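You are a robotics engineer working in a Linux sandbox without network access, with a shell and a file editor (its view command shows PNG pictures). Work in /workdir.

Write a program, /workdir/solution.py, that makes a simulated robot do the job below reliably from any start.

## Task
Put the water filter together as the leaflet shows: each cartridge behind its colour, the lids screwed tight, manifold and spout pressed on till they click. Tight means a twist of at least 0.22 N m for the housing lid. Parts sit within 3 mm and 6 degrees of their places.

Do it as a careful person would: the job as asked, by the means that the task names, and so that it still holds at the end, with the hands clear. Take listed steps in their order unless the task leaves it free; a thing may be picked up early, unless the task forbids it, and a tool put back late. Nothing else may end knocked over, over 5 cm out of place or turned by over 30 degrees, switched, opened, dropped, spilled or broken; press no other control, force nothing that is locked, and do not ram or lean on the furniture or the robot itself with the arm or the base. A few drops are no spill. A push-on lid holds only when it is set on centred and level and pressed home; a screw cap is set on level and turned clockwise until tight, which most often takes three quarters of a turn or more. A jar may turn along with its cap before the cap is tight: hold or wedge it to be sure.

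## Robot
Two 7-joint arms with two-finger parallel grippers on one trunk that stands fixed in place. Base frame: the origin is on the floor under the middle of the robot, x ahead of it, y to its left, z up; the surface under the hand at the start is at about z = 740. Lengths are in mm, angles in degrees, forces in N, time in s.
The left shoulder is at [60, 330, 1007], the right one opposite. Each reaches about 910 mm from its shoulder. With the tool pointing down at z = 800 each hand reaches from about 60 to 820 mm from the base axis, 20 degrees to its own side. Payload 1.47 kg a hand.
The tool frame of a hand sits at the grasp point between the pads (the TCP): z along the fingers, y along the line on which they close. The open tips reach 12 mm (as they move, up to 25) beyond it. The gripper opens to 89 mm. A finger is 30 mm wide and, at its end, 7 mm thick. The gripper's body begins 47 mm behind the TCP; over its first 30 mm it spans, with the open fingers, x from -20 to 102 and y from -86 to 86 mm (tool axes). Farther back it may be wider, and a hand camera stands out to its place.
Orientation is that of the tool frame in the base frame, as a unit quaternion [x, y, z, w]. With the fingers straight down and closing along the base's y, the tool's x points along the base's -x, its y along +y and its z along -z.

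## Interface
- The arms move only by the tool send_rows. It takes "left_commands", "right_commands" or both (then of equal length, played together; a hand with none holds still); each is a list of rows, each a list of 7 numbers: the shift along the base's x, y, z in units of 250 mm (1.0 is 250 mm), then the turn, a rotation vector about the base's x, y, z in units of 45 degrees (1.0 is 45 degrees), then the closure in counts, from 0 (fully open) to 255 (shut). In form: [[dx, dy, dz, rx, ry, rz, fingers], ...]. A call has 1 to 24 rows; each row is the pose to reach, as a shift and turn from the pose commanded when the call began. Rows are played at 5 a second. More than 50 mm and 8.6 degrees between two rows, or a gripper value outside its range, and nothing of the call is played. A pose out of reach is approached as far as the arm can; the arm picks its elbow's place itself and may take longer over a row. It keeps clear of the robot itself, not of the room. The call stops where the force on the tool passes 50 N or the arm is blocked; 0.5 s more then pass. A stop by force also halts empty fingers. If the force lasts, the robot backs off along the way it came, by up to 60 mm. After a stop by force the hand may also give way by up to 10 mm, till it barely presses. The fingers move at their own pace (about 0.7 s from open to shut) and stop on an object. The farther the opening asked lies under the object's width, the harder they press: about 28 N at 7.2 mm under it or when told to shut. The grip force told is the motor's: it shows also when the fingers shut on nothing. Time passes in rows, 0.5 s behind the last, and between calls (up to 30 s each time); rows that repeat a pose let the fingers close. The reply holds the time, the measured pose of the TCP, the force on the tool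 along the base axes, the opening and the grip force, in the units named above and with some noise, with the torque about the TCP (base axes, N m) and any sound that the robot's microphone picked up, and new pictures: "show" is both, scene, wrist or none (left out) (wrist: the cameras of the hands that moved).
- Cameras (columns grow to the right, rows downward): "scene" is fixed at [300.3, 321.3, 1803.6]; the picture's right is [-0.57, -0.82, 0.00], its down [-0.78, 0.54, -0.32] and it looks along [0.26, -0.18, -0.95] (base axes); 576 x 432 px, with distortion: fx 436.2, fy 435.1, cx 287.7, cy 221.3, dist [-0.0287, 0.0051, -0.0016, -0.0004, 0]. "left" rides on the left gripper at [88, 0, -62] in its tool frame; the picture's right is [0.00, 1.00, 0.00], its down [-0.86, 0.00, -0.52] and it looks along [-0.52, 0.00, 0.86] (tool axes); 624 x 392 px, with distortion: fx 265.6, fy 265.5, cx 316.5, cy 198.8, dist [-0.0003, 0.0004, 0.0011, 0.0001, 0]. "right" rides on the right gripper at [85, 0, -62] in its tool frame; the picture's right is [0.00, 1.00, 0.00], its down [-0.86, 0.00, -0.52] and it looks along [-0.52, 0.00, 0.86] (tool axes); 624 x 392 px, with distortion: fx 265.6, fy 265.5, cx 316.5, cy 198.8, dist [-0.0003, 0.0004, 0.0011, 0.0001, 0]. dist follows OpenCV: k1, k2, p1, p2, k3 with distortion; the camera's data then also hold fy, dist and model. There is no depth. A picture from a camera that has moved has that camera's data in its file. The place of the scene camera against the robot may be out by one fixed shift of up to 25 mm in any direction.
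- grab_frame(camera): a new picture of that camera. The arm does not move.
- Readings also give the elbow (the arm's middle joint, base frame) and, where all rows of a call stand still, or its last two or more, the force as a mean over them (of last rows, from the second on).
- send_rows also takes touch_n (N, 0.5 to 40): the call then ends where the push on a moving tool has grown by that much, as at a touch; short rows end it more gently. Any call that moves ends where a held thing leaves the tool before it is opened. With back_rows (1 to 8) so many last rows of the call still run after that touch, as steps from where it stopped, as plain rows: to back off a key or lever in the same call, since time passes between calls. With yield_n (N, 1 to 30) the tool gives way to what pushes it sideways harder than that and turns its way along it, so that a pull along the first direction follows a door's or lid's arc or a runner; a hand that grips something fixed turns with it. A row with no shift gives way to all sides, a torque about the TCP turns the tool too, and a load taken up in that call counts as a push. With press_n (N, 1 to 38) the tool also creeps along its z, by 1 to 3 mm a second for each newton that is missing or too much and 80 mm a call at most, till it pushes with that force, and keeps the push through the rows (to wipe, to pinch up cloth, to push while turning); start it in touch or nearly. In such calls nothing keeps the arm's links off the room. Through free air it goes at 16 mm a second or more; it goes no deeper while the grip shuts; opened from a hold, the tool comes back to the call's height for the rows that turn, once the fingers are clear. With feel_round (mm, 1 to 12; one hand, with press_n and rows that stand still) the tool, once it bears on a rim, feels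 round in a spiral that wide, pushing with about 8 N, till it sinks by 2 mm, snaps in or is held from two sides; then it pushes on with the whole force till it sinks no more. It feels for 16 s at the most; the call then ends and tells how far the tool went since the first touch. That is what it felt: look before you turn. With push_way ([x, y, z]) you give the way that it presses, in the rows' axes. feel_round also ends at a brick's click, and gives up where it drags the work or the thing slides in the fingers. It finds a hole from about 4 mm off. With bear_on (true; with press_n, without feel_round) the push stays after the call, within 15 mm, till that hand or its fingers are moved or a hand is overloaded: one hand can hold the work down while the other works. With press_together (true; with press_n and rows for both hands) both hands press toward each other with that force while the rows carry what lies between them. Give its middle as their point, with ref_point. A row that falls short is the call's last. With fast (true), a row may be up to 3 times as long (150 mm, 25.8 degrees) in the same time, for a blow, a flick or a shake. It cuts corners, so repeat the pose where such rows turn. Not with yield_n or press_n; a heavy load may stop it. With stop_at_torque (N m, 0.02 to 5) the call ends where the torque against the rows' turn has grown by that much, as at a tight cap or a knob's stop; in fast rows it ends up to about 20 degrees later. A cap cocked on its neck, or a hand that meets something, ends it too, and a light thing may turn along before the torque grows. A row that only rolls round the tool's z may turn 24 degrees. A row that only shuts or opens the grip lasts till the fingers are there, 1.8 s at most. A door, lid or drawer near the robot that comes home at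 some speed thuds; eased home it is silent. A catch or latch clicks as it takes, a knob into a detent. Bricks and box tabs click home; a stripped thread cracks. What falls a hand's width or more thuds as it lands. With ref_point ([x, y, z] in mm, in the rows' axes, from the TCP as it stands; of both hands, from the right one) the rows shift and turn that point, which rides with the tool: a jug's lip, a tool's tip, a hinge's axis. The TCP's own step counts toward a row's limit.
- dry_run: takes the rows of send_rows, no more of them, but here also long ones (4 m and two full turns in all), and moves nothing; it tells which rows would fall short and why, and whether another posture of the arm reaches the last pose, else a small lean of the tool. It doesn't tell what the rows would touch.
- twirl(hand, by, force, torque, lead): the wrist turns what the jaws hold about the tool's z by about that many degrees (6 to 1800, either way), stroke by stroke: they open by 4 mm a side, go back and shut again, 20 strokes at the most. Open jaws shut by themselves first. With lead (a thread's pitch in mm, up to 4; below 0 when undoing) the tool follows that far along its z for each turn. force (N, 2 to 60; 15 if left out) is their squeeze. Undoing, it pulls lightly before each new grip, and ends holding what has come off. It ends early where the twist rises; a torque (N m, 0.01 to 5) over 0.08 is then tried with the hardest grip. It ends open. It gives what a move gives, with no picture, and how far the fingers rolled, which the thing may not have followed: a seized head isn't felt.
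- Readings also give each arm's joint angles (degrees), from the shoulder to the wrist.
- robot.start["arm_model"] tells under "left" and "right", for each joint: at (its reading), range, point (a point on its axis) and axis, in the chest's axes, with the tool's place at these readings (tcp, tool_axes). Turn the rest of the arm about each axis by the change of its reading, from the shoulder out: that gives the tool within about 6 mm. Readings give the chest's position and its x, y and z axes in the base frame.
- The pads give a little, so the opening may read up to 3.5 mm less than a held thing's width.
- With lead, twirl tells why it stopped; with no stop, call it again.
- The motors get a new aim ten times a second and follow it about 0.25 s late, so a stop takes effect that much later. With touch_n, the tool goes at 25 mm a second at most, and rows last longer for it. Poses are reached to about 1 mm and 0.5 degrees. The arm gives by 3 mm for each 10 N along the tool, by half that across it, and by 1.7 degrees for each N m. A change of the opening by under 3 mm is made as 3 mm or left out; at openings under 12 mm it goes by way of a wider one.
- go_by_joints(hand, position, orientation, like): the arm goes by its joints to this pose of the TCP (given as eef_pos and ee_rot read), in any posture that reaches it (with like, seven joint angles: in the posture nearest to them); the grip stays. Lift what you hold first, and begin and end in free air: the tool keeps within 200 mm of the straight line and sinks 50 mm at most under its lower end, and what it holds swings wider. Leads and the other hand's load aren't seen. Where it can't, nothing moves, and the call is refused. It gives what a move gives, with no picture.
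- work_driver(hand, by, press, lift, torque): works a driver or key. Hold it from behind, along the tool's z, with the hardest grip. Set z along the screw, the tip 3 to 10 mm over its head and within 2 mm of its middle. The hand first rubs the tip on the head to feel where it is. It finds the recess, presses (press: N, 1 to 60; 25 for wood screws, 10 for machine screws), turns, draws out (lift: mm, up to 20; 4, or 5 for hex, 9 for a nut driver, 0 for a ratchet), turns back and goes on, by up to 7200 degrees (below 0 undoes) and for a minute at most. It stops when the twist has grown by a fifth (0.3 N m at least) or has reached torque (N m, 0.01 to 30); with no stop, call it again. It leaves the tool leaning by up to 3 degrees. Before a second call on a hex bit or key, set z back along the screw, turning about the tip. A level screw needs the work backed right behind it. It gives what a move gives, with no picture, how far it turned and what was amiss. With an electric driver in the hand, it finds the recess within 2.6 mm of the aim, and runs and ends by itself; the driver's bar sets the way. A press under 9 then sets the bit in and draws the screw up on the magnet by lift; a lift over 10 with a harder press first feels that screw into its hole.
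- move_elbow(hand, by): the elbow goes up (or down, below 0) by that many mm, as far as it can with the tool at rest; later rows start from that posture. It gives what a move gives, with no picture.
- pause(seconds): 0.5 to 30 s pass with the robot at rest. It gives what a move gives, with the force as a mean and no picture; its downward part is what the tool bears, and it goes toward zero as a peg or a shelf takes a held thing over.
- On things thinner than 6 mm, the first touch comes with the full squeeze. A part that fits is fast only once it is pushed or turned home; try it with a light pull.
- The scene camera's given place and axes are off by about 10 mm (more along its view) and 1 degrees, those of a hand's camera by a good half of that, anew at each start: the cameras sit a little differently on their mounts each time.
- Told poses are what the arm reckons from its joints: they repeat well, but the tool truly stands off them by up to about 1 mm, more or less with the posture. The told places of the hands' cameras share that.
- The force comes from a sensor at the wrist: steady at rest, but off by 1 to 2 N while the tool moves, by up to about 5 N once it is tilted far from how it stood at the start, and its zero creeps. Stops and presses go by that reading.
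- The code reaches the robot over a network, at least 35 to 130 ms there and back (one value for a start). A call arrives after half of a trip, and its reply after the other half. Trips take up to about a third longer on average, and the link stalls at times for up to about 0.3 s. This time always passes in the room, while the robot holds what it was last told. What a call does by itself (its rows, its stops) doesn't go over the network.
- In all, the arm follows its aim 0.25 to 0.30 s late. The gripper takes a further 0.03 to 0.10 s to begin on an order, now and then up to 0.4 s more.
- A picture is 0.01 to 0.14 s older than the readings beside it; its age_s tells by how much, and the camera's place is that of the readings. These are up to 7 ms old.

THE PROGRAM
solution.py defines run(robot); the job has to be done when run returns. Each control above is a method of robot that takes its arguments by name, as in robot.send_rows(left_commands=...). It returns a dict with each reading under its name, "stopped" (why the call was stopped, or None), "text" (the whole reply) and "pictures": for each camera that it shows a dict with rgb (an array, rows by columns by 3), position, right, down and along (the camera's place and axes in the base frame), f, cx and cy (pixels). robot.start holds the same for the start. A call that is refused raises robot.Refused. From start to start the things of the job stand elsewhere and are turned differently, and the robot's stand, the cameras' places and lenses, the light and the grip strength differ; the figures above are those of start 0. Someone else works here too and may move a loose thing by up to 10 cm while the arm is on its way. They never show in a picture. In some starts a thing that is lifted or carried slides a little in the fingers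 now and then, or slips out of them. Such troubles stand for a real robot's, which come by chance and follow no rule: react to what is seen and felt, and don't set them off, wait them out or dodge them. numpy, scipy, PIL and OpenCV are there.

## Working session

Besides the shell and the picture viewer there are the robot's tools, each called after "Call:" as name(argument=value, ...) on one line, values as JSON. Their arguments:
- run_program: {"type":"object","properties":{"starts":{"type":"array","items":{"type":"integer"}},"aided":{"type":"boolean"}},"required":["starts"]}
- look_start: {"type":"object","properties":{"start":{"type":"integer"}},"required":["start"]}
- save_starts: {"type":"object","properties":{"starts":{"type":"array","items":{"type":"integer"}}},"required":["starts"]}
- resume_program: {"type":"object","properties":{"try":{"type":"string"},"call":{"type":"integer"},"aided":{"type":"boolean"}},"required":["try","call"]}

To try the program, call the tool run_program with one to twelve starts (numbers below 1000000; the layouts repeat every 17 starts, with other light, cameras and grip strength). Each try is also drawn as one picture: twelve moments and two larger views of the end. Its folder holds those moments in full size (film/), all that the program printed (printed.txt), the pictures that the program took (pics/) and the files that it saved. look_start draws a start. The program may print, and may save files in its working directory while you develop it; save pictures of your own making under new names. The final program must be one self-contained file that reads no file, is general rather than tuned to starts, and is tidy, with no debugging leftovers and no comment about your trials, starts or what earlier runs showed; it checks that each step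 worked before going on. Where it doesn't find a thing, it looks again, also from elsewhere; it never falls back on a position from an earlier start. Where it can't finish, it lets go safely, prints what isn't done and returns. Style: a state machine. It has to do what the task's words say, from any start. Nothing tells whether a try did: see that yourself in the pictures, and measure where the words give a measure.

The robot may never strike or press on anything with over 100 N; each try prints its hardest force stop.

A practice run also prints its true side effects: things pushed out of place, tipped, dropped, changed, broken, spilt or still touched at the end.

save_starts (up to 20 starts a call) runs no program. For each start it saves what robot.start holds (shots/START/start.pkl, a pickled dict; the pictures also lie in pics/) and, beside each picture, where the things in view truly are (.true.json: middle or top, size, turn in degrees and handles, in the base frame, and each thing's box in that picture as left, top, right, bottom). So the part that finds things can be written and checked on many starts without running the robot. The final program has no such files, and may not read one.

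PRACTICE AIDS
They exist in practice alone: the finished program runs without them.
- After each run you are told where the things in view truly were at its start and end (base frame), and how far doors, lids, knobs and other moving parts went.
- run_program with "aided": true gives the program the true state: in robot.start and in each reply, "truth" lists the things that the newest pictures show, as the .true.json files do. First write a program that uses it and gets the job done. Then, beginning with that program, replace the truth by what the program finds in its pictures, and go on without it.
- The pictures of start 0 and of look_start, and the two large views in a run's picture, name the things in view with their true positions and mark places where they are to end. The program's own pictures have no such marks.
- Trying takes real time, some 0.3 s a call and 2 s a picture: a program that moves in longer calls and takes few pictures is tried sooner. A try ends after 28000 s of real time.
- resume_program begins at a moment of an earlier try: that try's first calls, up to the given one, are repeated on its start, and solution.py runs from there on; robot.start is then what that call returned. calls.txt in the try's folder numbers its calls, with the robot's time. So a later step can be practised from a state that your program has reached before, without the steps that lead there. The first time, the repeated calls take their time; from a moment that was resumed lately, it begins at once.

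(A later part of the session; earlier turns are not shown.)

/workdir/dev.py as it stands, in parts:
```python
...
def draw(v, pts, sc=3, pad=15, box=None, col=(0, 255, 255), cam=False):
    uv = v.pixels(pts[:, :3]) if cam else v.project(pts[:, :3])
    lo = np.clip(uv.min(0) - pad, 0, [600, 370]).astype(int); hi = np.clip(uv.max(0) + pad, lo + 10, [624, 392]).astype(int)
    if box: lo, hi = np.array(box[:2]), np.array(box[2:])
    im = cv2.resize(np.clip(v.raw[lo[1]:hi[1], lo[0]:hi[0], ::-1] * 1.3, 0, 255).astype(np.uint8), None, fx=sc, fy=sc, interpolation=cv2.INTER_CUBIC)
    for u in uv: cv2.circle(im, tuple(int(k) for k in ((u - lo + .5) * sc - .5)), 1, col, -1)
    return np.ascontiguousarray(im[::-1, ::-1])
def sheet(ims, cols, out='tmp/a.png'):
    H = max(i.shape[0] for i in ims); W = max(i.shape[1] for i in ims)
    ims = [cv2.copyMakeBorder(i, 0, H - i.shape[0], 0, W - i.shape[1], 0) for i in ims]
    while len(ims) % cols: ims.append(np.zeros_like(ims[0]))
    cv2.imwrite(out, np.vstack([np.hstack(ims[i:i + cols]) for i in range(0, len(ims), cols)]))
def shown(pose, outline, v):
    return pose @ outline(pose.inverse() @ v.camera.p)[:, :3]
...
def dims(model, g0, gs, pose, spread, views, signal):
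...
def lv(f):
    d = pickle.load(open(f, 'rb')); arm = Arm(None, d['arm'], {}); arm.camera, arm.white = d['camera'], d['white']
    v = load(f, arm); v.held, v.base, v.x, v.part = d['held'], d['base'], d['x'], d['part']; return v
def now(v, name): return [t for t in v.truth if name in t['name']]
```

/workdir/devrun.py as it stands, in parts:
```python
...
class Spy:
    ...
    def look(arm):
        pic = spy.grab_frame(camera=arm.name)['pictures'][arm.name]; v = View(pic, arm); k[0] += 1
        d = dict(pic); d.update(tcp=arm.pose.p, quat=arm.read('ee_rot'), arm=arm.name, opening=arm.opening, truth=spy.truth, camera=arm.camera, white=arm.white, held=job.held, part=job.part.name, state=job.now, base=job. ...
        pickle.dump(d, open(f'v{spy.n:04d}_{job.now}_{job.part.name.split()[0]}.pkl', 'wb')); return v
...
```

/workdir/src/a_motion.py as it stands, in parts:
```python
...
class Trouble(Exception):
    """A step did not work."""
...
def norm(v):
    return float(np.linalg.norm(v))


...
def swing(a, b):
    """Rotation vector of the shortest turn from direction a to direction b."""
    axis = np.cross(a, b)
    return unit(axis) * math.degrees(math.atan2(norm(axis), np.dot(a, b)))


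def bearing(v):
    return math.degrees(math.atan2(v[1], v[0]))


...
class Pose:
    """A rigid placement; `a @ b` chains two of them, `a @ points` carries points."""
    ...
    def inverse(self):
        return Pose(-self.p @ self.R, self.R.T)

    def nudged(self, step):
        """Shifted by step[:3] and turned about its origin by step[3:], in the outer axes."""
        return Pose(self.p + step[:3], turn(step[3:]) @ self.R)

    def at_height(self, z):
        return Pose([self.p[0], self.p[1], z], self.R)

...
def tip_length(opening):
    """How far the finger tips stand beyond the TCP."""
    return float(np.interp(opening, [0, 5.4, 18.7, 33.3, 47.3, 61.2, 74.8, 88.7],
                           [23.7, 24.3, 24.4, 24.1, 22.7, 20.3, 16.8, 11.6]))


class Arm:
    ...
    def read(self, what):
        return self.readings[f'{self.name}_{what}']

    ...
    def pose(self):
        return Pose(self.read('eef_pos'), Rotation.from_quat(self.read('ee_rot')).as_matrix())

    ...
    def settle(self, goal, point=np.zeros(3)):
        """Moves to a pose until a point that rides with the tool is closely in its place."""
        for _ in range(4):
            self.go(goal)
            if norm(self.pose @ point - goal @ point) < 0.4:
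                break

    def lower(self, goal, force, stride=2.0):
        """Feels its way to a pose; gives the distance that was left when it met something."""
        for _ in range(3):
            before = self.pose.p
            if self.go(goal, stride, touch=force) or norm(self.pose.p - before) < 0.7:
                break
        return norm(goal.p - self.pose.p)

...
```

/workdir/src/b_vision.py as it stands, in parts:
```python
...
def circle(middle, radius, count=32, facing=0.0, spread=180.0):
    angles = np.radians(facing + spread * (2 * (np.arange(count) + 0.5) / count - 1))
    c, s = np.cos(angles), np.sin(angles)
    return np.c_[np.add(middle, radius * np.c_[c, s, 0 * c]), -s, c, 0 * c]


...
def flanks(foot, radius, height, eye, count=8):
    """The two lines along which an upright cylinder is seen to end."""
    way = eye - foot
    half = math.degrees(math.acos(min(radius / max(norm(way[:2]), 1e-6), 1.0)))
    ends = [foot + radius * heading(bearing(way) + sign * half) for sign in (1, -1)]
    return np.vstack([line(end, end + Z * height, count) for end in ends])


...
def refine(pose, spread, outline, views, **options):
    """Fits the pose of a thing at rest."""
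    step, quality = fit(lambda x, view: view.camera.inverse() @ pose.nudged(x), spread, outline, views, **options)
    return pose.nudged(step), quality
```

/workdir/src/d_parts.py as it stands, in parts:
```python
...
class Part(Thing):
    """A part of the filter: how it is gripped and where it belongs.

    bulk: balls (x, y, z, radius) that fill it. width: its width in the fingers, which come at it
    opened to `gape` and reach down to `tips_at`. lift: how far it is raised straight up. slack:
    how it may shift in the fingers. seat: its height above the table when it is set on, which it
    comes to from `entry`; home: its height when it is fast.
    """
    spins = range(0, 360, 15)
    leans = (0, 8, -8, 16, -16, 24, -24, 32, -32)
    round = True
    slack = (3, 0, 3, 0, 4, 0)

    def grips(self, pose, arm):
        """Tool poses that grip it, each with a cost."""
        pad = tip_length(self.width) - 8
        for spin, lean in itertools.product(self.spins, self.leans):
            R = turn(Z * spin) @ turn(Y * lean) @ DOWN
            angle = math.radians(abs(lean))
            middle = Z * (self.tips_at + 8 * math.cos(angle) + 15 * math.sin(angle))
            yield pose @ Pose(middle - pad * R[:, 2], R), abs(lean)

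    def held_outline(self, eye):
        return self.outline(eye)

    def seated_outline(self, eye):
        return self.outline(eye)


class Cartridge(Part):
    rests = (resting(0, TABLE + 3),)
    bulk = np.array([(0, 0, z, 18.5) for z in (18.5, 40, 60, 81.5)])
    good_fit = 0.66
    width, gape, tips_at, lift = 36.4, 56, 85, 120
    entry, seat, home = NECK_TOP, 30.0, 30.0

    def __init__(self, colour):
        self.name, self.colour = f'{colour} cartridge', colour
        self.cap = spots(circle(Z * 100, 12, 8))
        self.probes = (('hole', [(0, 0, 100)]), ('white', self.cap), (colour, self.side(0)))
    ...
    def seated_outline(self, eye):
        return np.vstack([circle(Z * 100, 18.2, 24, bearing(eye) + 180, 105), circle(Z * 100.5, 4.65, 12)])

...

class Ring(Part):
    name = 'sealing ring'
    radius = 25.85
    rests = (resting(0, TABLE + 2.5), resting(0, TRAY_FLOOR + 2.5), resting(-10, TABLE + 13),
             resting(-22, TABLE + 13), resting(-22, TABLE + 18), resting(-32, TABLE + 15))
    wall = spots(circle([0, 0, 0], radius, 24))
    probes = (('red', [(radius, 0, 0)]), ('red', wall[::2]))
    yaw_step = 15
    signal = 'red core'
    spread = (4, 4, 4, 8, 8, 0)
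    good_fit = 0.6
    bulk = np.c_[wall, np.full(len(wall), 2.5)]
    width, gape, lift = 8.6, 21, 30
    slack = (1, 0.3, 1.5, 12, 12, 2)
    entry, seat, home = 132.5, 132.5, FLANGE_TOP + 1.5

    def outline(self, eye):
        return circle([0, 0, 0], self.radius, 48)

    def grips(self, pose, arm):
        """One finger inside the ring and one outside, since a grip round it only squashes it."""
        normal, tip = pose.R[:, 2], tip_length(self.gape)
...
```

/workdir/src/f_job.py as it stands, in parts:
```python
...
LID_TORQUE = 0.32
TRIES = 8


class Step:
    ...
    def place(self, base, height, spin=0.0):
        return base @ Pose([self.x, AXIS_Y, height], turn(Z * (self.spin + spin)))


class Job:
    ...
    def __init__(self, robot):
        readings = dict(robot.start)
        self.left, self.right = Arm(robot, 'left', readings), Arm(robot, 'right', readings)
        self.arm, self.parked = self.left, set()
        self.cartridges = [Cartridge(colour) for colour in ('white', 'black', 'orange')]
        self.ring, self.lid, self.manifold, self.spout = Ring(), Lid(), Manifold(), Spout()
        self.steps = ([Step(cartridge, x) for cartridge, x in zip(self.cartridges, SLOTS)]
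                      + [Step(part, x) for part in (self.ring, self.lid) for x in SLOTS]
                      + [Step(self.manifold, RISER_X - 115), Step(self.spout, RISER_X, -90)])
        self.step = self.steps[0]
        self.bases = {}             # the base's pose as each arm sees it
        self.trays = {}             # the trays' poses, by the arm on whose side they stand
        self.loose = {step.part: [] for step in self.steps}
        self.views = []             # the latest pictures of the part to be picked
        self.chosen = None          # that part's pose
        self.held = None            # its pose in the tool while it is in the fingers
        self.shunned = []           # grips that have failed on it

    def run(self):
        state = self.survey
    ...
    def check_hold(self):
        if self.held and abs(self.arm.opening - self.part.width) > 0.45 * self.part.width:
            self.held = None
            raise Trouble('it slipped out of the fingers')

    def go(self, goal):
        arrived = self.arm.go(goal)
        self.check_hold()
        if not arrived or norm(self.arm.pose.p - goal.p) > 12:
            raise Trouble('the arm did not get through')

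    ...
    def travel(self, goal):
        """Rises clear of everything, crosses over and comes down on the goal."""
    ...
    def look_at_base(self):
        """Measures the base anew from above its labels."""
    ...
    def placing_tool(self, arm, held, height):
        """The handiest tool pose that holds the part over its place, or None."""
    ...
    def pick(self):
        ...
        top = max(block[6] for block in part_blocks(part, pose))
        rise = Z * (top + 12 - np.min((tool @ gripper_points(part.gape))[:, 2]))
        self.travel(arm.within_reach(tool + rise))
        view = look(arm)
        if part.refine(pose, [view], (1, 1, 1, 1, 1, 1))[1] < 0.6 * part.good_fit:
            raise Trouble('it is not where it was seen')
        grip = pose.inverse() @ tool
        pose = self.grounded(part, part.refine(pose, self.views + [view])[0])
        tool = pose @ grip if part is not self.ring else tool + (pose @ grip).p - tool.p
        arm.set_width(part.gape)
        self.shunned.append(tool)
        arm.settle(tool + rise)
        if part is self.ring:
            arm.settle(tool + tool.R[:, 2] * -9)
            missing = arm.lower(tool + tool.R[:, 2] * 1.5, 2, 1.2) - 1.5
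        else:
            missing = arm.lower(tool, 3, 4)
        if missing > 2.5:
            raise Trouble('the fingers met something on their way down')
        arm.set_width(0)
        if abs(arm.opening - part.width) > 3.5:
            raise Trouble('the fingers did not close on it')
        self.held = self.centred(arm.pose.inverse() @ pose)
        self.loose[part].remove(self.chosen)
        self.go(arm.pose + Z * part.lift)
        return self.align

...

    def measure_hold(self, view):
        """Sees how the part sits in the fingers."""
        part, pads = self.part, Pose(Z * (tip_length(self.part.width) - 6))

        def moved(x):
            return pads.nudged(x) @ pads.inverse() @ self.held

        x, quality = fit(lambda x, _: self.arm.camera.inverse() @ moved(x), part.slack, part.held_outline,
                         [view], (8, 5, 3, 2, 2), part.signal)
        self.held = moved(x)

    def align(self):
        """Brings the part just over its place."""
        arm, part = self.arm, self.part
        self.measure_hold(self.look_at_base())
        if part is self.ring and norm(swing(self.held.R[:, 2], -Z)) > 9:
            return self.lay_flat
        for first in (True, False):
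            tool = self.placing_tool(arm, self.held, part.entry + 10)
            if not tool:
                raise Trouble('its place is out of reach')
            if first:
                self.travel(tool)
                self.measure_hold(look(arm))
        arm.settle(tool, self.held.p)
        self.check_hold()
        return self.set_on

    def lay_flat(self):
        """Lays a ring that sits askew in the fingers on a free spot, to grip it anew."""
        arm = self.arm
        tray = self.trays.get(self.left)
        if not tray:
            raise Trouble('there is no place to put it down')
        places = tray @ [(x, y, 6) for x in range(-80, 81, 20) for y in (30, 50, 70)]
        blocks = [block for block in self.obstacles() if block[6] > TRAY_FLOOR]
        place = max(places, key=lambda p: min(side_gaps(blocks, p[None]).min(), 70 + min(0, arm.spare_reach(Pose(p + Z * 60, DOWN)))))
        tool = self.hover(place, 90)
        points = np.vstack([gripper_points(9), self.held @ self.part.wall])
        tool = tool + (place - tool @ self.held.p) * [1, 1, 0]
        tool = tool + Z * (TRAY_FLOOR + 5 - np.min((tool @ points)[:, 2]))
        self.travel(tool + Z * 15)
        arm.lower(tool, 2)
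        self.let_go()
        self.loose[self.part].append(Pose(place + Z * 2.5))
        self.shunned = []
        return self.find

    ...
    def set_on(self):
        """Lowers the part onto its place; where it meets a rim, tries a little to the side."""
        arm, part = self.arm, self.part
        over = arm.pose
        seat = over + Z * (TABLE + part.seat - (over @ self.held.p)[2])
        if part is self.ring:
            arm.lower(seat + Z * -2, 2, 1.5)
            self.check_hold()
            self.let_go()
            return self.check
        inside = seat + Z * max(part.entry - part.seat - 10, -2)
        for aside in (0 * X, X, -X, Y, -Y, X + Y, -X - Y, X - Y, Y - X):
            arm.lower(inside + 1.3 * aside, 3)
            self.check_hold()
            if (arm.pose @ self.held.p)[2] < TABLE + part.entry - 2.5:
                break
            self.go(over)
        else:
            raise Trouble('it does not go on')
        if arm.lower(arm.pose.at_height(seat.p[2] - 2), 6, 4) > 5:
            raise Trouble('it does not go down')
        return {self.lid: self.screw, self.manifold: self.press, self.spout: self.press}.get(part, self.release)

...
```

View /workdir/tmp/a.png

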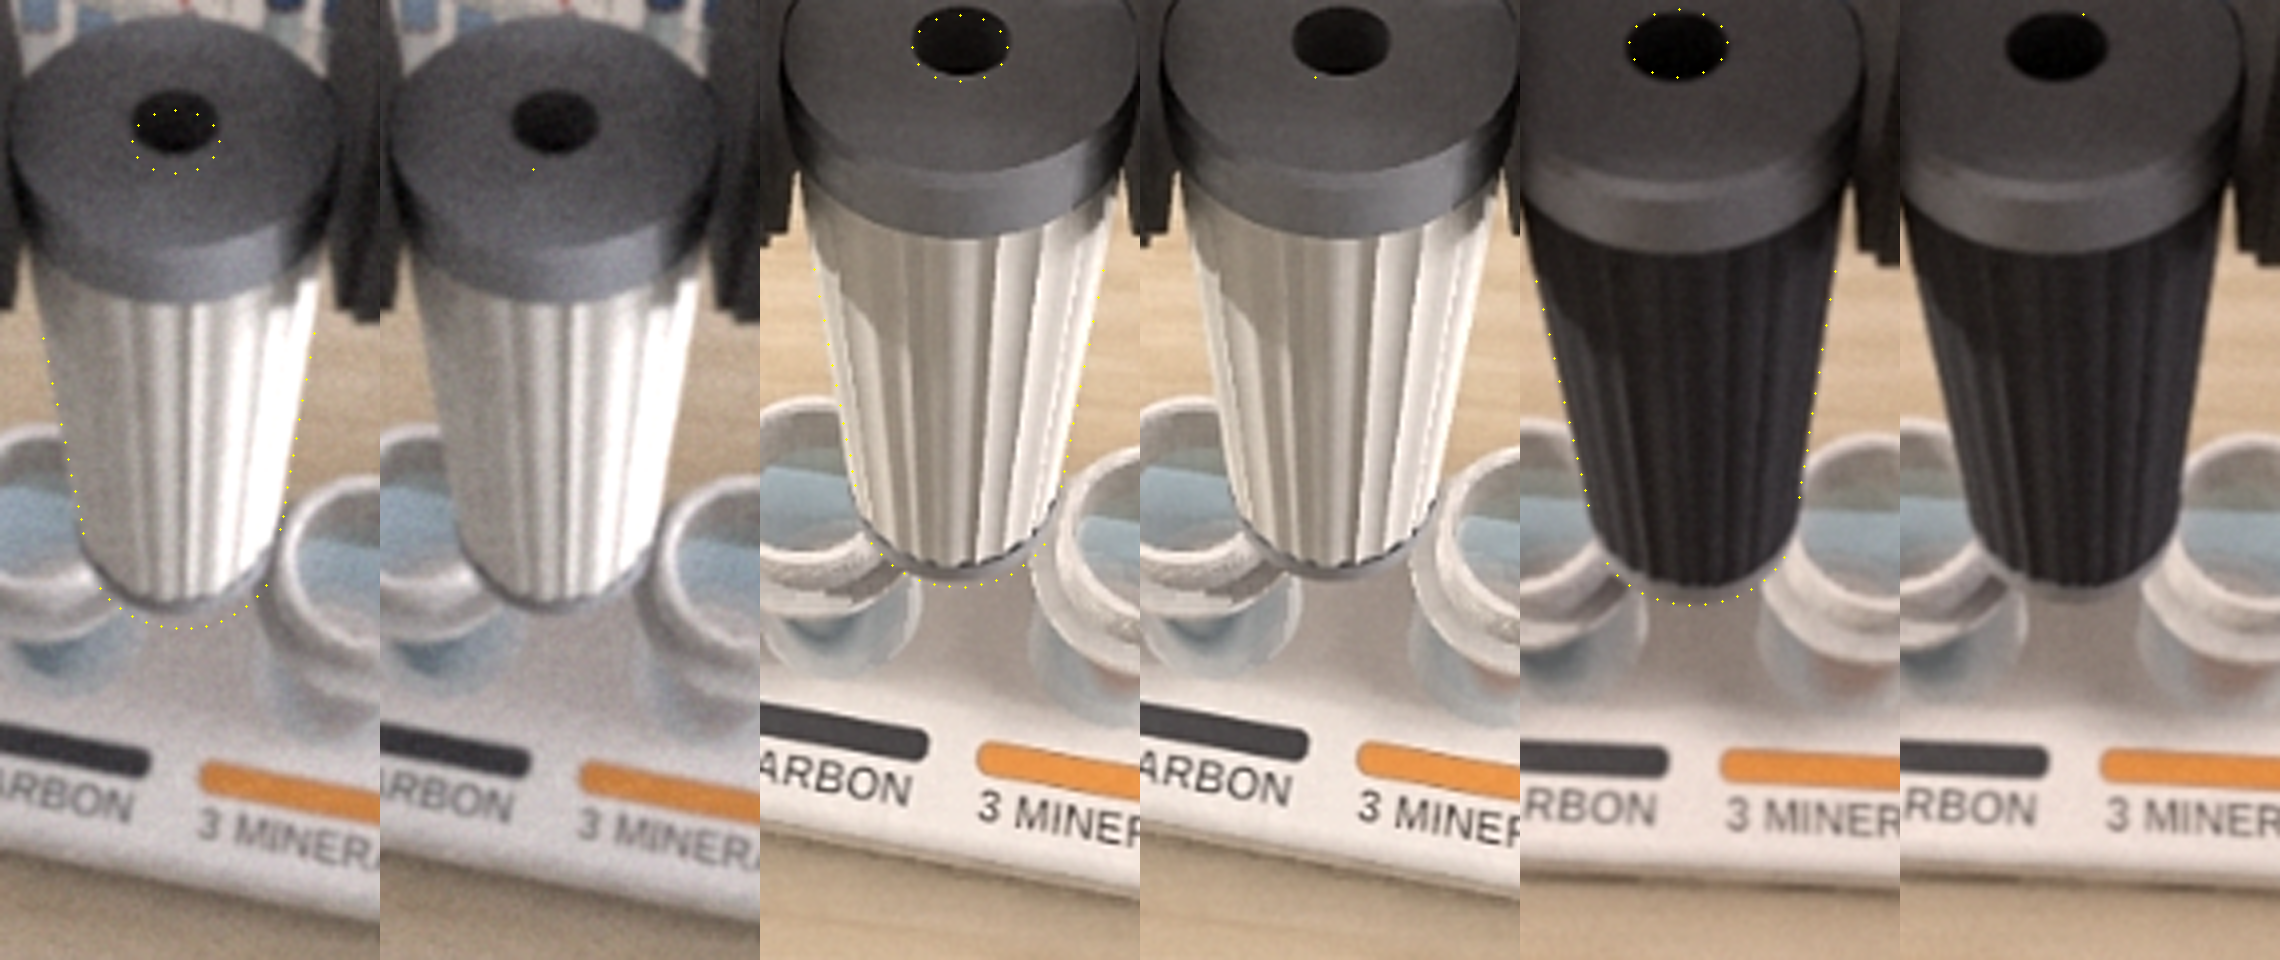

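```bash
cd /workdir && cat > t3.py <<'E'
from dev import *
ims=[]
def model(g,eye):
    f=bearing(eye)
    return np.vstack([circle(Z*100.5,4.65,12),circle(Z*100,18.2,14,f+180,50),circle(Z*g[0],18.3,14,f,50),circle(Z*g[1],17.7,14,f,50),flanks(Z*12,g[2],65,eye,12)])
for f in sorted(glob.glob('runs/021_start*/v0*_align_*.pkl')):
        v=lv(f); c=Cartridge('white'); p=v.tool@v.held
        t=min(now(v,'cartridge'),key=lambda t:norm(p.p-t['centre']))
        if t['tilt']>0.5 and abs(v.held.p[0])>2: continue
        p=Pose([*t['centre'][:2],t['centre'][2]-50])
        p=refine(p,(2,2,0,0,0,0),lambda e:model([93,7,17.8],e)[:12],[v],signal='vivid')[0]
        g,p2,q=dims(model,[93,7,17.8],[3,3,1],p,(2,2,.3,0,0,0),[v],'vivid')
        print(f[5:],g.round(1),(p2.p+Z*50-t['centre']).round(1),round(q,2))
        ims.append(draw(v,shown(p2,lambda e:model(g,e),v),sc=3,box=(270,60,365,330)))
sheet(ims[:7],7)
E
python t3.py
```

```text
021_start0/v0051_align_white.pkl [91.6  2.9 18.5] [ 2.7  1.1 -1.9] 0.88
021_start0/v0054_align_white.pkl [91.6  3.9 18.6] [ 2.8  1.4 -2.3] 0.88
021_start3/v0049_align_white.pkl [92.1  6.2 18.3] [ 0.1 -1.  -1.9] 0.95
021_start3/v0052_align_white.pkl [91.9  1.4 18.7] [ 2.1  0.4 -3. ] 0.92
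021_start8/v0052_align_white.pkl [92.4  8.9 18.1] [ 0.6  0.4 -0.6] 0.93
021_start9/v0052_align_white.pkl [92.3  4.9 18.3] [ 2.7  1.3 -1.7] 0.89
021_start9/v0055_align_white.pkl [92.1  1.5 18.6] [ 3.1  1.6 -1.9] 0.91
021_start9/v0078_align_black.pkl [91.8  5.  18.1] [ 1.6  0.8 -1.5] 0.83
021_start9/v0111_align_orange.pkl [91.5  4.5 18.4] [ 3.7  1.4 -2.4] 0.68
```

View /workdir/tmp/a.png

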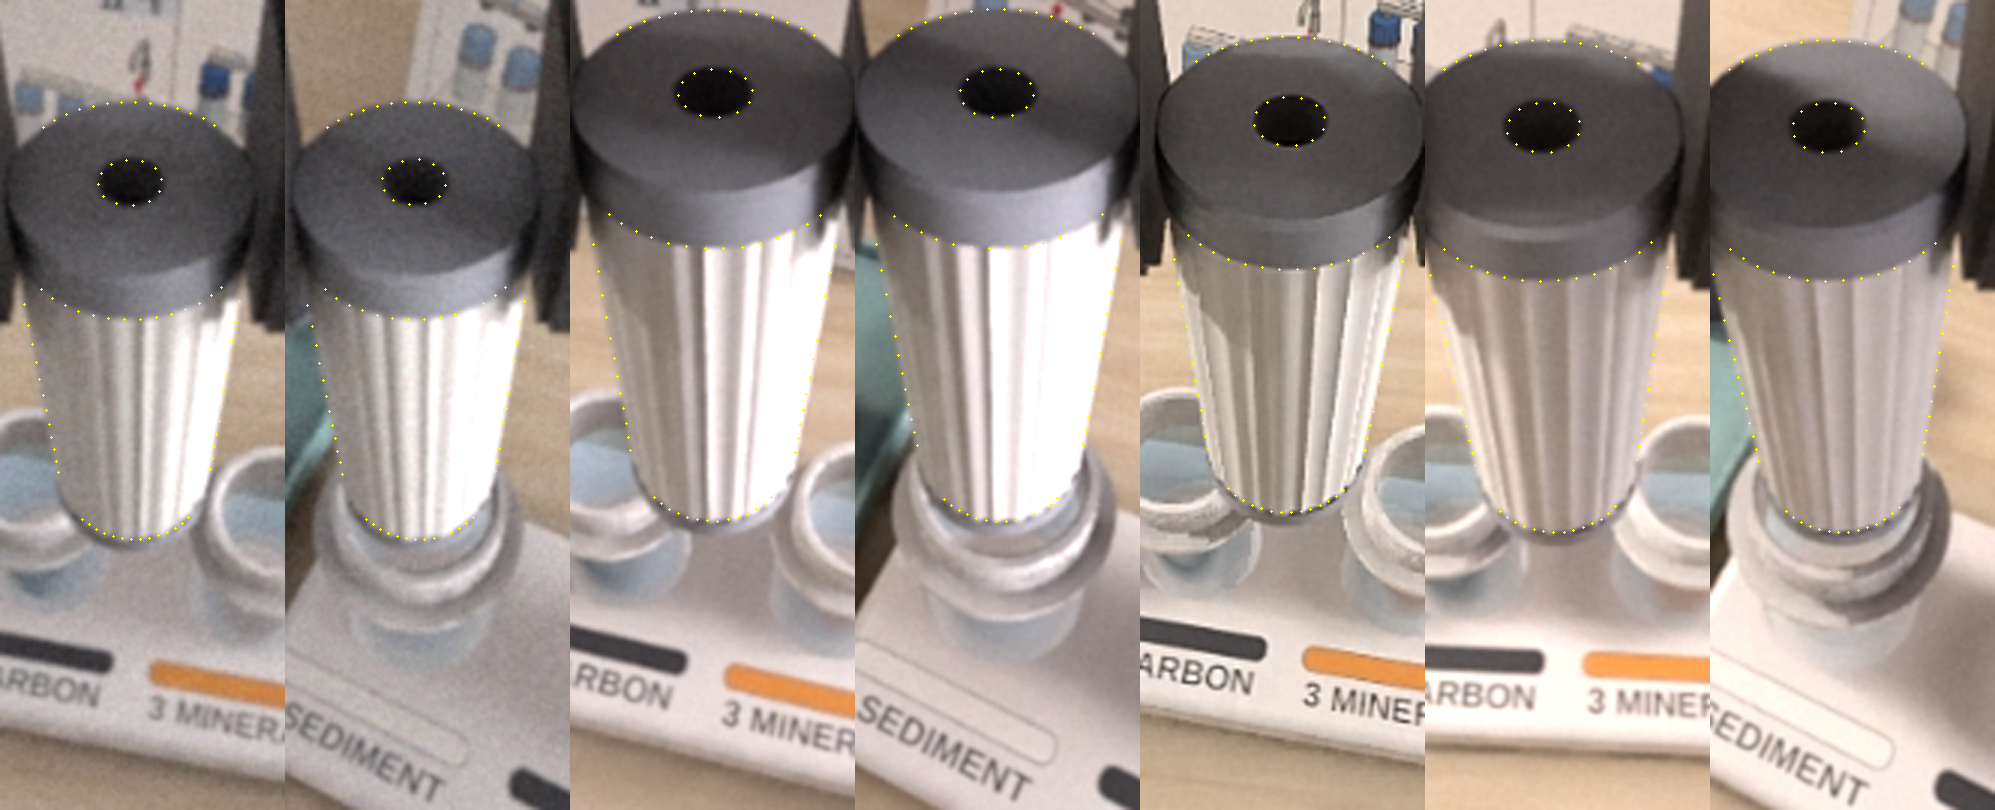

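```bash
cd /workdir && cat > t3.py <<'E'
from dev import *
ims=[]
def model(g,eye):
    f=bearing(eye)
    return np.vstack([circle(Z*g[0],g[1],12),circle(Z*100,g[2],14,f+180,50),circle(Z*g[5],g[2],14,f,50),circle(Z*8,g[3],14,f,50),flanks(Z*12,g[4],65,eye,12)])
g0=[100.5,4.65,18.3,17.7,17.8,92]
for f in sorted(glob.glob('runs/021_start*/v0*_align_*.pkl')):
        v=lv(f); c=Cartridge('white'); p=v.tool@v.held
        t=min(now(v,'cartridge'),key=lambda t:norm(p.p-t['centre']))
        if t['tilt']>0.5 and abs(v.held.p[0])>2: continue
        p=Pose([*t['centre'][:2],t['centre'][2]-50])
        p=refine(p,(2,2,0,0,0,0),lambda e:model(g0,e)[:12],[v],signal='vivid')[0]
        g,p2,q=dims(model,g0,[1]*6,p,(2,2,0,0,0,0),[v],'vivid')
        print(f[5:],g.round(2),(p2.p+Z*50-t['centre']).round(1),round(q,2))
E
python t3.py
```

```text
021_start0/v0051_align_white.pkl [100.9    4.66  18.01  17.99  18.07  92.44] [0.4 0.7 0. ] 0.91
021_start0/v0054_align_white.pkl [100.9    4.76  17.94  17.4   18.03  92.43] [0.3 0.2 0. ] 0.93
021_start3/v0049_align_white.pkl [100.46   4.69  17.55  16.91  17.78  91.94] [-2.3 -1.4  0. ] 0.95
021_start3/v0052_align_white.pkl [100.76   4.6   17.49  17.64  17.84  92.42] [-1.5 -1.   0. ] 0.98
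021_start8/v0052_align_white.pkl [100.38   4.88  17.82  17.18  17.96  91.71] [0.2 0.3 0. ] 0.97
021_start9/v0052_align_white.pkl [101.14   4.71  18.17  17.08  17.74  93.57] [0.2 1.2 0. ] 0.94
021_start9/v0055_align_white.pkl [100.97   4.72  17.97  18.28  18.06  92.91] [0.9 0.5 0. ] 0.94
021_start9/v0078_align_black.pkl [100.63   4.72  17.86  17.54  17.7   92.05] [-0.2  0.7  0. ] 0.83
021_start9/v0111_align_orange.pkl [100.54   4.3   17.66  17.19  17.77  91.87] [1.  1.1 0. ] 0.73
```

```bash
cd /workdir && python - <<'E'
p='src/d_parts.py'; s=open(p).read()
a=s.index("    def seated_outline(self, eye):\n        return np.vstack([circle(Z * 100, 18.2"); b=s.index("class Ring(")
s=s[:a]+'''    def seated_outline(self, eye):
        return np.vstack([circle(Z * 100, 18, 24, bearing(eye) + 180, 105), circle(Z * 100.7, 4.7, 12)])

    def outline(self, eye):
        return np.vstack([self.seated_outline(eye), flanks(Z * 10, 17.85, 75, eye)])

    def held_outline(self, eye):
        facing = bearing(eye)
        return np.vstack([circle(Z * 100.7, 4.7, 12), circle(Z * 100, 18, 10, facing + 180, 50),
                          circle(Z * 92.2, 18, 10, facing, 50), circle(Z * 8, 17.5, 14, facing, 50),
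                          flanks(Z * 12, 17.85, 65, eye, 12)])


'''+s[b:]
s=s.replace("""    slack = (3, 0, 3, 0, 4, 0)
""","""    slack = (1.5, 1, 0.4, 0, 0.4, 0)
""")
s=s.replace("slack = (1, 0.3, 1.5, 12, 12, 2)","slack = (1, 1, 0.7, 8, 8, 2)")
open(p,'w').write(s)
p='src/f_job.py'; s=open(p).read()
s=s.replace("tool + (pose @ grip).p - tool.p","Pose((pose @ grip).p, tool.R)")
a=s.index("    def measure_hold"); b=s.index("    def lay_flat")
s=s[:a]+'''    def measure_hold(self, view):
        """Sees how the part sits in the fingers; it is taken to have slid only where that fits clearly better."""
        part, pads = self.part, Pose(Z * (tip_length(self.part.width) - 6))
        camera = self.arm.camera.inverse()

        def fitted(held, slack, reaches):
            def moved(x):
                return pads.nudged(x) @ pads.inverse() @ held
            x, quality = fit(lambda x, _: camera @ moved(x), slack, part.held_outline, [view], reaches, part.signal)
            return quality, moved(x)

        quality, held = fitted(self.held, part.slack, (6, 3, 2, 2))
        if quality < 0.8:
            for x, z, angle in itertools.product((0, -5, 5), (0, 5, 10), (0, -8, 8)):
                slid = pads.nudged(np.array([x, 0, z, 0, angle, 0])) @ pads.inverse() @ self.held
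                option = fitted(slid, np.maximum(part.slack, (3, 0, 3, 0, 5, 0)), (8, 5, 3, 2))
                if option[0] - 0.12 > quality:
                    quality, held = option[0] - 0.12, option[1]
        self.held = held
        return quality

    def align(self):
        """Brings the part just over its place."""
        arm, part = self.arm, self.part
        self.measure_hold(self.look_at_base())
        if part is self.ring and norm(swing(self.held.R[:, 2], -Z)) > 9:
            return self.lay_flat
        for first in (True, False):
            tool = self.placing_tool(arm, self.held, part.entry + 10)
            if not tool:
                raise Trouble('its place is out of reach')
            if first:
                self.travel(tool)
                self.measure_hold(look(arm))
        arm.settle(tool + ASIDES[self.misses], self.held.p)
        self.check_hold()
        return self.set_on

'''+s[b:]
a=s.index("        inside = seat + Z * max"); b=s.index("        if arm.lower(arm.pose.at_height(seat.p[2] - 2)")
s=s[:a]+'''        arm.lower(seat + Z * max(part.entry - part.seat - 10, -2), 3)
        self.check_hold()
        if (arm.pose @ self.held.p)[2] > TABLE + part.entry - 2.5:
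            self.go(over)
            self.misses += 1
            if self.misses == len(ASIDES):
                raise Trouble('it does not go on')
            return self.align
'''+s[b:]
s=s.replace("TRIES = 8\n","TRIES = 8\nASIDES = 1.3 * np.array([0 * X, 0 * X, X, -X, Y, -Y, X + Y, -X - Y, X - Y, Y - X])\n")
s=s.replace("""        self.shunned = []           # grips that have failed on it
""","""        self.shunned = []           # grips that have failed on it
        self.misses = 0             # how often it has met a rim since it was picked
""")
s=s.replace("""        self.loose[part].remove(self.chosen)
""","""        self.loose[part].remove(self.chosen)
        self.misses = 0
""")
open(p,'w').write(s)
E
sed -i 's/r if r is not None else ..); return r/round(r,2)); return r/' devrun.py; grep -n "round(r,2)" devrun.py | cut -c1-50
```

```text
56:        log('   hold', h.p, 'd', h.p - h0.p, tu
```

Call:
run_program(starts=[0,3,8,9], aided=true)

```text
start 0: the program ran to its end; ended at 322 s after 238 calls; force stops 0; side effects: none; picture: runs/022_start0/film.png
truly, at the start (base frame, mm): water filter base middle [575.0, 155.0, 817.0], turned -92.0 degrees; sediment cartridge middle [714.0, 459.0, 796.0], turned 179.0 degrees; sealing ring middle [535.0, 516.0, 753.0], turned -47.0 degrees; carbon cartridge middle [695.0, 377.0, 796.0], turned -90.0 degrees; sealing ring middle [491.0, 352.0, 754.0], turned 102.0 degrees; mineral cartridge middle [698.0, 625.0, 790.0], turned -11.0 degrees; sealing ring middle [600.0, 359.0, 753.0], turned -48.0 degrees; housing lid middle [560.0, -77.0, 772.0], turned -90.0 degrees; housing lid middle [560.0, -160.0, 772.0], turned -90.0 degrees; housing lid middle [560.0, -243.0, 772.0], turned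 -90.0 degrees; pipe manifold middle [650.0, -160.0, 767.0], turned -90.0 degrees; swivel spout middle [725.0, -156.0, 795.0], turned -180.0 degrees; filter lid tray middle [635.0, -160.0, 758.0], turned -90.0 degrees; water filter leaflet middle [892.0, 156.0, 873.0], turned -90.0 degrees
truly, at the end (base frame, mm): water filter base middle [575.0, 155.0, 817.0], turned -92.0 degrees; sediment cartridge middle [587.0, 260.0, 820.0], turned 156.0 degrees; sealing ring middle [584.0, 176.0, 837.0], turned -121.0 degrees; carbon cartridge middle [584.0, 176.0, 820.0], turned -122.0 degrees; sealing ring middle [587.0, 260.0, 837.0], turned 83.0 degrees; mineral cartridge middle [582.0, 89.0, 820.0], turned -63.0 degrees; sealing ring middle [581.0, 89.0, 837.0], turned 53.0 degrees; housing lid middle [560.0, -77.0, 772.0], turned -90.0 degrees; housing lid middle [560.0, -160.0, 772.0], turned -90.0 degrees; housing lid middle [560.0, -243.0, 772.0], turned -90.0 degrees; pipe manifold middle [650.0, -160.0, 767.0], turned -90.0 degrees; swivel spout middle [725.0, -156.0, 795.0], turned -180.0 degrees; cartridge tray middle [635.0, 460.0, 748.0], turned -90.0 degrees
lid on housing 1: the arm did not get through
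lid on housing 1: the arm did not get through
lid on housing 1: the arm did not get through
lid on housing 1: the arm did not get through
lid on housing 1: the arm did not get through
lid on housing 1: the arm did not get through
lid on housing 1: the arm did not get through
lid on housing 1: the arm did not get through
Not done: lid on housing 1, lid on housing 2, lid on housing 3, manifold, spout

start 3: the program ran to its end; ended at 331 s after 263 calls; force stops 0; side effects: none; picture: runs/022_start3/film.png
truly, at the start (base frame, mm): water filter base middle [572.0, 159.0, 817.0], turned -94.0 degrees; sediment cartridge middle [632.0, 481.0, 796.0], turned -70.0 degrees; sealing ring middle [636.0, 635.0, 742.0], turned 162.0 degrees; carbon cartridge middle [628.0, 365.0, 796.0], turned 31.0 degrees; sealing ring middle [763.0, 517.0, 742.0], turned -46.0 degrees; mineral cartridge middle [645.0, 543.0, 796.0], turned -90.0 degrees; sealing ring middle [501.0, 584.0, 758.0], turned -178.0 degrees; housing lid middle [489.0, -89.0, 772.0], turned 84.0 degrees; housing lid middle [507.0, -166.0, 772.0], turned -89.0 degrees; housing lid middle [508.0, -249.0, 772.0], turned -89.0 degrees; pipe manifold middle [597.0, -164.0, 767.0], turned -89.0 degrees; swivel spout middle [672.0, -159.0, 795.0], turned -179.0 degrees; cartridge tray middle [585.0, 460.0, 748.0], turned -90.0 degrees; filter lid tray middle [582.0, -165.0, 758.0], turned -89.0 degrees
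truly, at the end (base frame, mm): water filter base middle [572.0, 159.0, 817.0], turned -94.0 degrees; sediment cartridge middle [588.0, 262.0, 820.0], turned -95.0 degrees; sealing ring middle [588.0, 265.0, 848.0], turned 128.0 degrees; carbon cartridge middle [582.0, 179.0, 820.0], turned 6.0 degrees; sealing ring middle [583.0, 179.0, 837.0], turned 166.0 degrees; mineral cartridge middle [576.0, 94.0, 820.0], turned -145.0 degrees; sealing ring middle [576.0, 95.0, 837.0], turned 17.0 degrees; housing lid middle [517.0, -100.0, 772.0], turned 81.0 degrees; housing lid middle [507.0, -166.0, 772.0], turned -89.0 degrees; housing lid middle [508.0, -249.0, 772.0], turned -89.0 degrees; pipe manifold middle [597.0, -164.0, 767.0], turned -89.0 degrees; swivel spout middle [672.0, -159.0, 795.0], turned -179.0 degrees; cartridge tray middle [585.0, 460.0, 748.0], turned -90.0 degrees
lid on housing 1: the fingers met something on their way down
lid on housing 1: the arm did not get through
lid on housing 1: the arm did not get through
lid on housing 1: the arm did not get through
lid on housing 1: the arm did not get through
lid on housing 1: the arm did not get through
lid on housing 1: the arm did not get through
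lid on housing 1: the arm did not get through
Not done: lid on housing 1, lid on housing 2, lid on housing 3, manifold, spout

start 8: the program ran to its end; ended at 368 s after 268 calls; force stops 0; side effects: none; picture: runs/022_start8/film.png
truly, at the start (base frame, mm): water filter base middle [631.0, 99.0, 817.0], turned -94.0 degrees; sediment cartridge middle [730.0, 445.0, 796.0], turned 35.0 degrees; sealing ring middle [845.0, 398.0, 751.0], turned 77.0 degrees; carbon cartridge middle [745.0, 327.0, 796.0], turned -90.0 degrees; sealing ring middle [829.0, 500.0, 754.0], turned -73.0 degrees; mineral cartridge middle [700.0, 640.0, 790.0], turned -36.0 degrees; sealing ring middle [717.0, 516.0, 754.0], turned 79.0 degrees; housing lid middle [588.0, -132.0, 772.0], turned -86.0 degrees; housing lid middle [594.0, -215.0, 772.0], turned -86.0 degrees; housing lid middle [599.0, -297.0, 772.0], turned -86.0 degrees; pipe manifold middle [683.0, -209.0, 767.0], turned -86.0 degrees; swivel spout middle [758.0, -200.0, 795.0], turned -176.0 degrees; filter lid tray middle [668.0, -210.0, 758.0], turned -86.0 degrees
truly, at the end (base frame, mm): water filter base middle [631.0, 99.0, 817.0], turned -94.0 degrees; sediment cartridge middle [646.0, 204.0, 820.0], turned 11.0 degrees; sealing ring middle [641.0, 118.0, 837.0], turned -34.0 degrees; carbon cartridge middle [641.0, 119.0, 820.0], turned -103.0 degrees; sealing ring middle [829.0, 500.0, 754.0], turned -73.0 degrees; mineral cartridge middle [635.0, 34.0, 820.0], turned -89.0 degrees; sealing ring middle [648.0, 202.0, 847.0], turned 10.0 degrees; housing lid middle [588.0, -132.0, 772.0], turned -86.0 degrees; housing lid middle [594.0, -215.0, 772.0], turned -86.0 degrees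; housing lid middle [599.0, -297.0, 772.0], turned -86.0 degrees; pipe manifold middle [683.0, -209.0, 767.0], turned -86.0 degrees; swivel spout middle [758.0, -200.0, 795.0], turned -176.0 degrees
sealing ring on housing 3: there is no way to grip it
sealing ring on housing 3: there is no way to grip it
sealing ring on housing 3: there is no way to grip it
sealing ring on housing 3: there is no way to grip it
sealing ring on housing 3: there is no way to grip it
sealing ring on housing 3: there is no way to grip it
sealing ring on housing 3: there is no way to grip it
sealing ring on housing 3: there is no way to grip it
Not done: sealing ring on housing 3, lid on housing 1, lid on housing 2, lid on housing 3, manifold, spout

start 9: the program ran to its end; ended at 443 s after 293 calls; force stops 0; side effects: none; picture: runs/022_start9/film.png
truly, at the start (base frame, mm): water filter base middle [435.0, 160.0, 817.0], turned -90.0 degrees; sediment cartridge middle [523.0, 465.0, 796.0], turned 18.0 degrees; sealing ring middle [457.0, 566.0, 758.0], turned 89.0 degrees; carbon cartridge middle [543.0, 377.0, 796.0], turned -89.0 degrees; sealing ring middle [363.0, 465.0, 755.0], turned 149.0 degrees; mineral cartridge middle [535.0, 549.0, 796.0], turned -72.0 degrees; sealing ring middle [361.0, 364.0, 756.0], turned 141.0 degrees; housing lid middle [404.0, -72.0, 772.0], turned -94.0 degrees; housing lid middle [398.0, -155.0, 772.0], turned -94.0 degrees; housing lid middle [392.0, -238.0, 772.0], turned -94.0 degrees; pipe manifold middle [488.0, -161.0, 767.0], turned -94.0 degrees; swivel spout middle [563.0, -162.0, 795.0], turned 176.0 degrees; cartridge tray middle [482.0, 459.0, 748.0], turned -89.0 degrees; filter lid tray middle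 [473.0, -160.0, 758.0], turned -94.0 degrees; water filter leaflet middle [748.0, 163.0, 873.0], turned -94.0 degrees
truly, at the end (base frame, mm): water filter base middle [435.0, 160.0, 817.0], turned -90.0 degrees; sediment cartridge middle [444.0, 265.0, 820.0], turned -1.0 degrees; sealing ring middle [457.0, 566.0, 758.0], turned 89.0 degrees; carbon cartridge middle [443.0, 180.0, 820.0], turned -171.0 degrees; mineral cartridge middle [598.0, 368.0, 770.0], turned 11.0 degrees; sealing ring middle [361.0, 364.0, 756.0], turned 141.0 degrees; housing lid middle [404.0, -72.0, 772.0], turned -94.0 degrees; housing lid middle [398.0, -155.0, 772.0], turned -94.0 degrees; housing lid middle [392.0, -238.0, 772.0], turned -94.0 degrees; pipe manifold middle [488.0, -161.0, 767.0], turned -94.0 degrees; swivel spout middle [563.0, -162.0, 795.0], turned 176.0 degrees; cartridge tray middle [482.0, 459.0, 748.0], turned -89.0 degrees
black cartridge on housing 2: it slipped out of the fingers
orange cartridge on housing 3: it slipped out of the fingers
orange cartridge on housing 3: it is nowhere to be seen
orange cartridge on housing 3: it is nowhere to be seen
orange cartridge on housing 3: it is nowhere to be seen
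orange cartridge on housing 3: it is nowhere to be seen
orange cartridge on housing 3: it is nowhere to be seen
orange cartridge on housing 3: it is nowhere to be seen
orange cartridge on housing 3: it is nowhere to be seen
Not done: orange cartridge on housing 3, sealing ring on housing 1, sealing ring on housing 2, sealing ring on housing 3, lid on housing 1, lid on housing 2, lid on housing 3, manifold, spout
```

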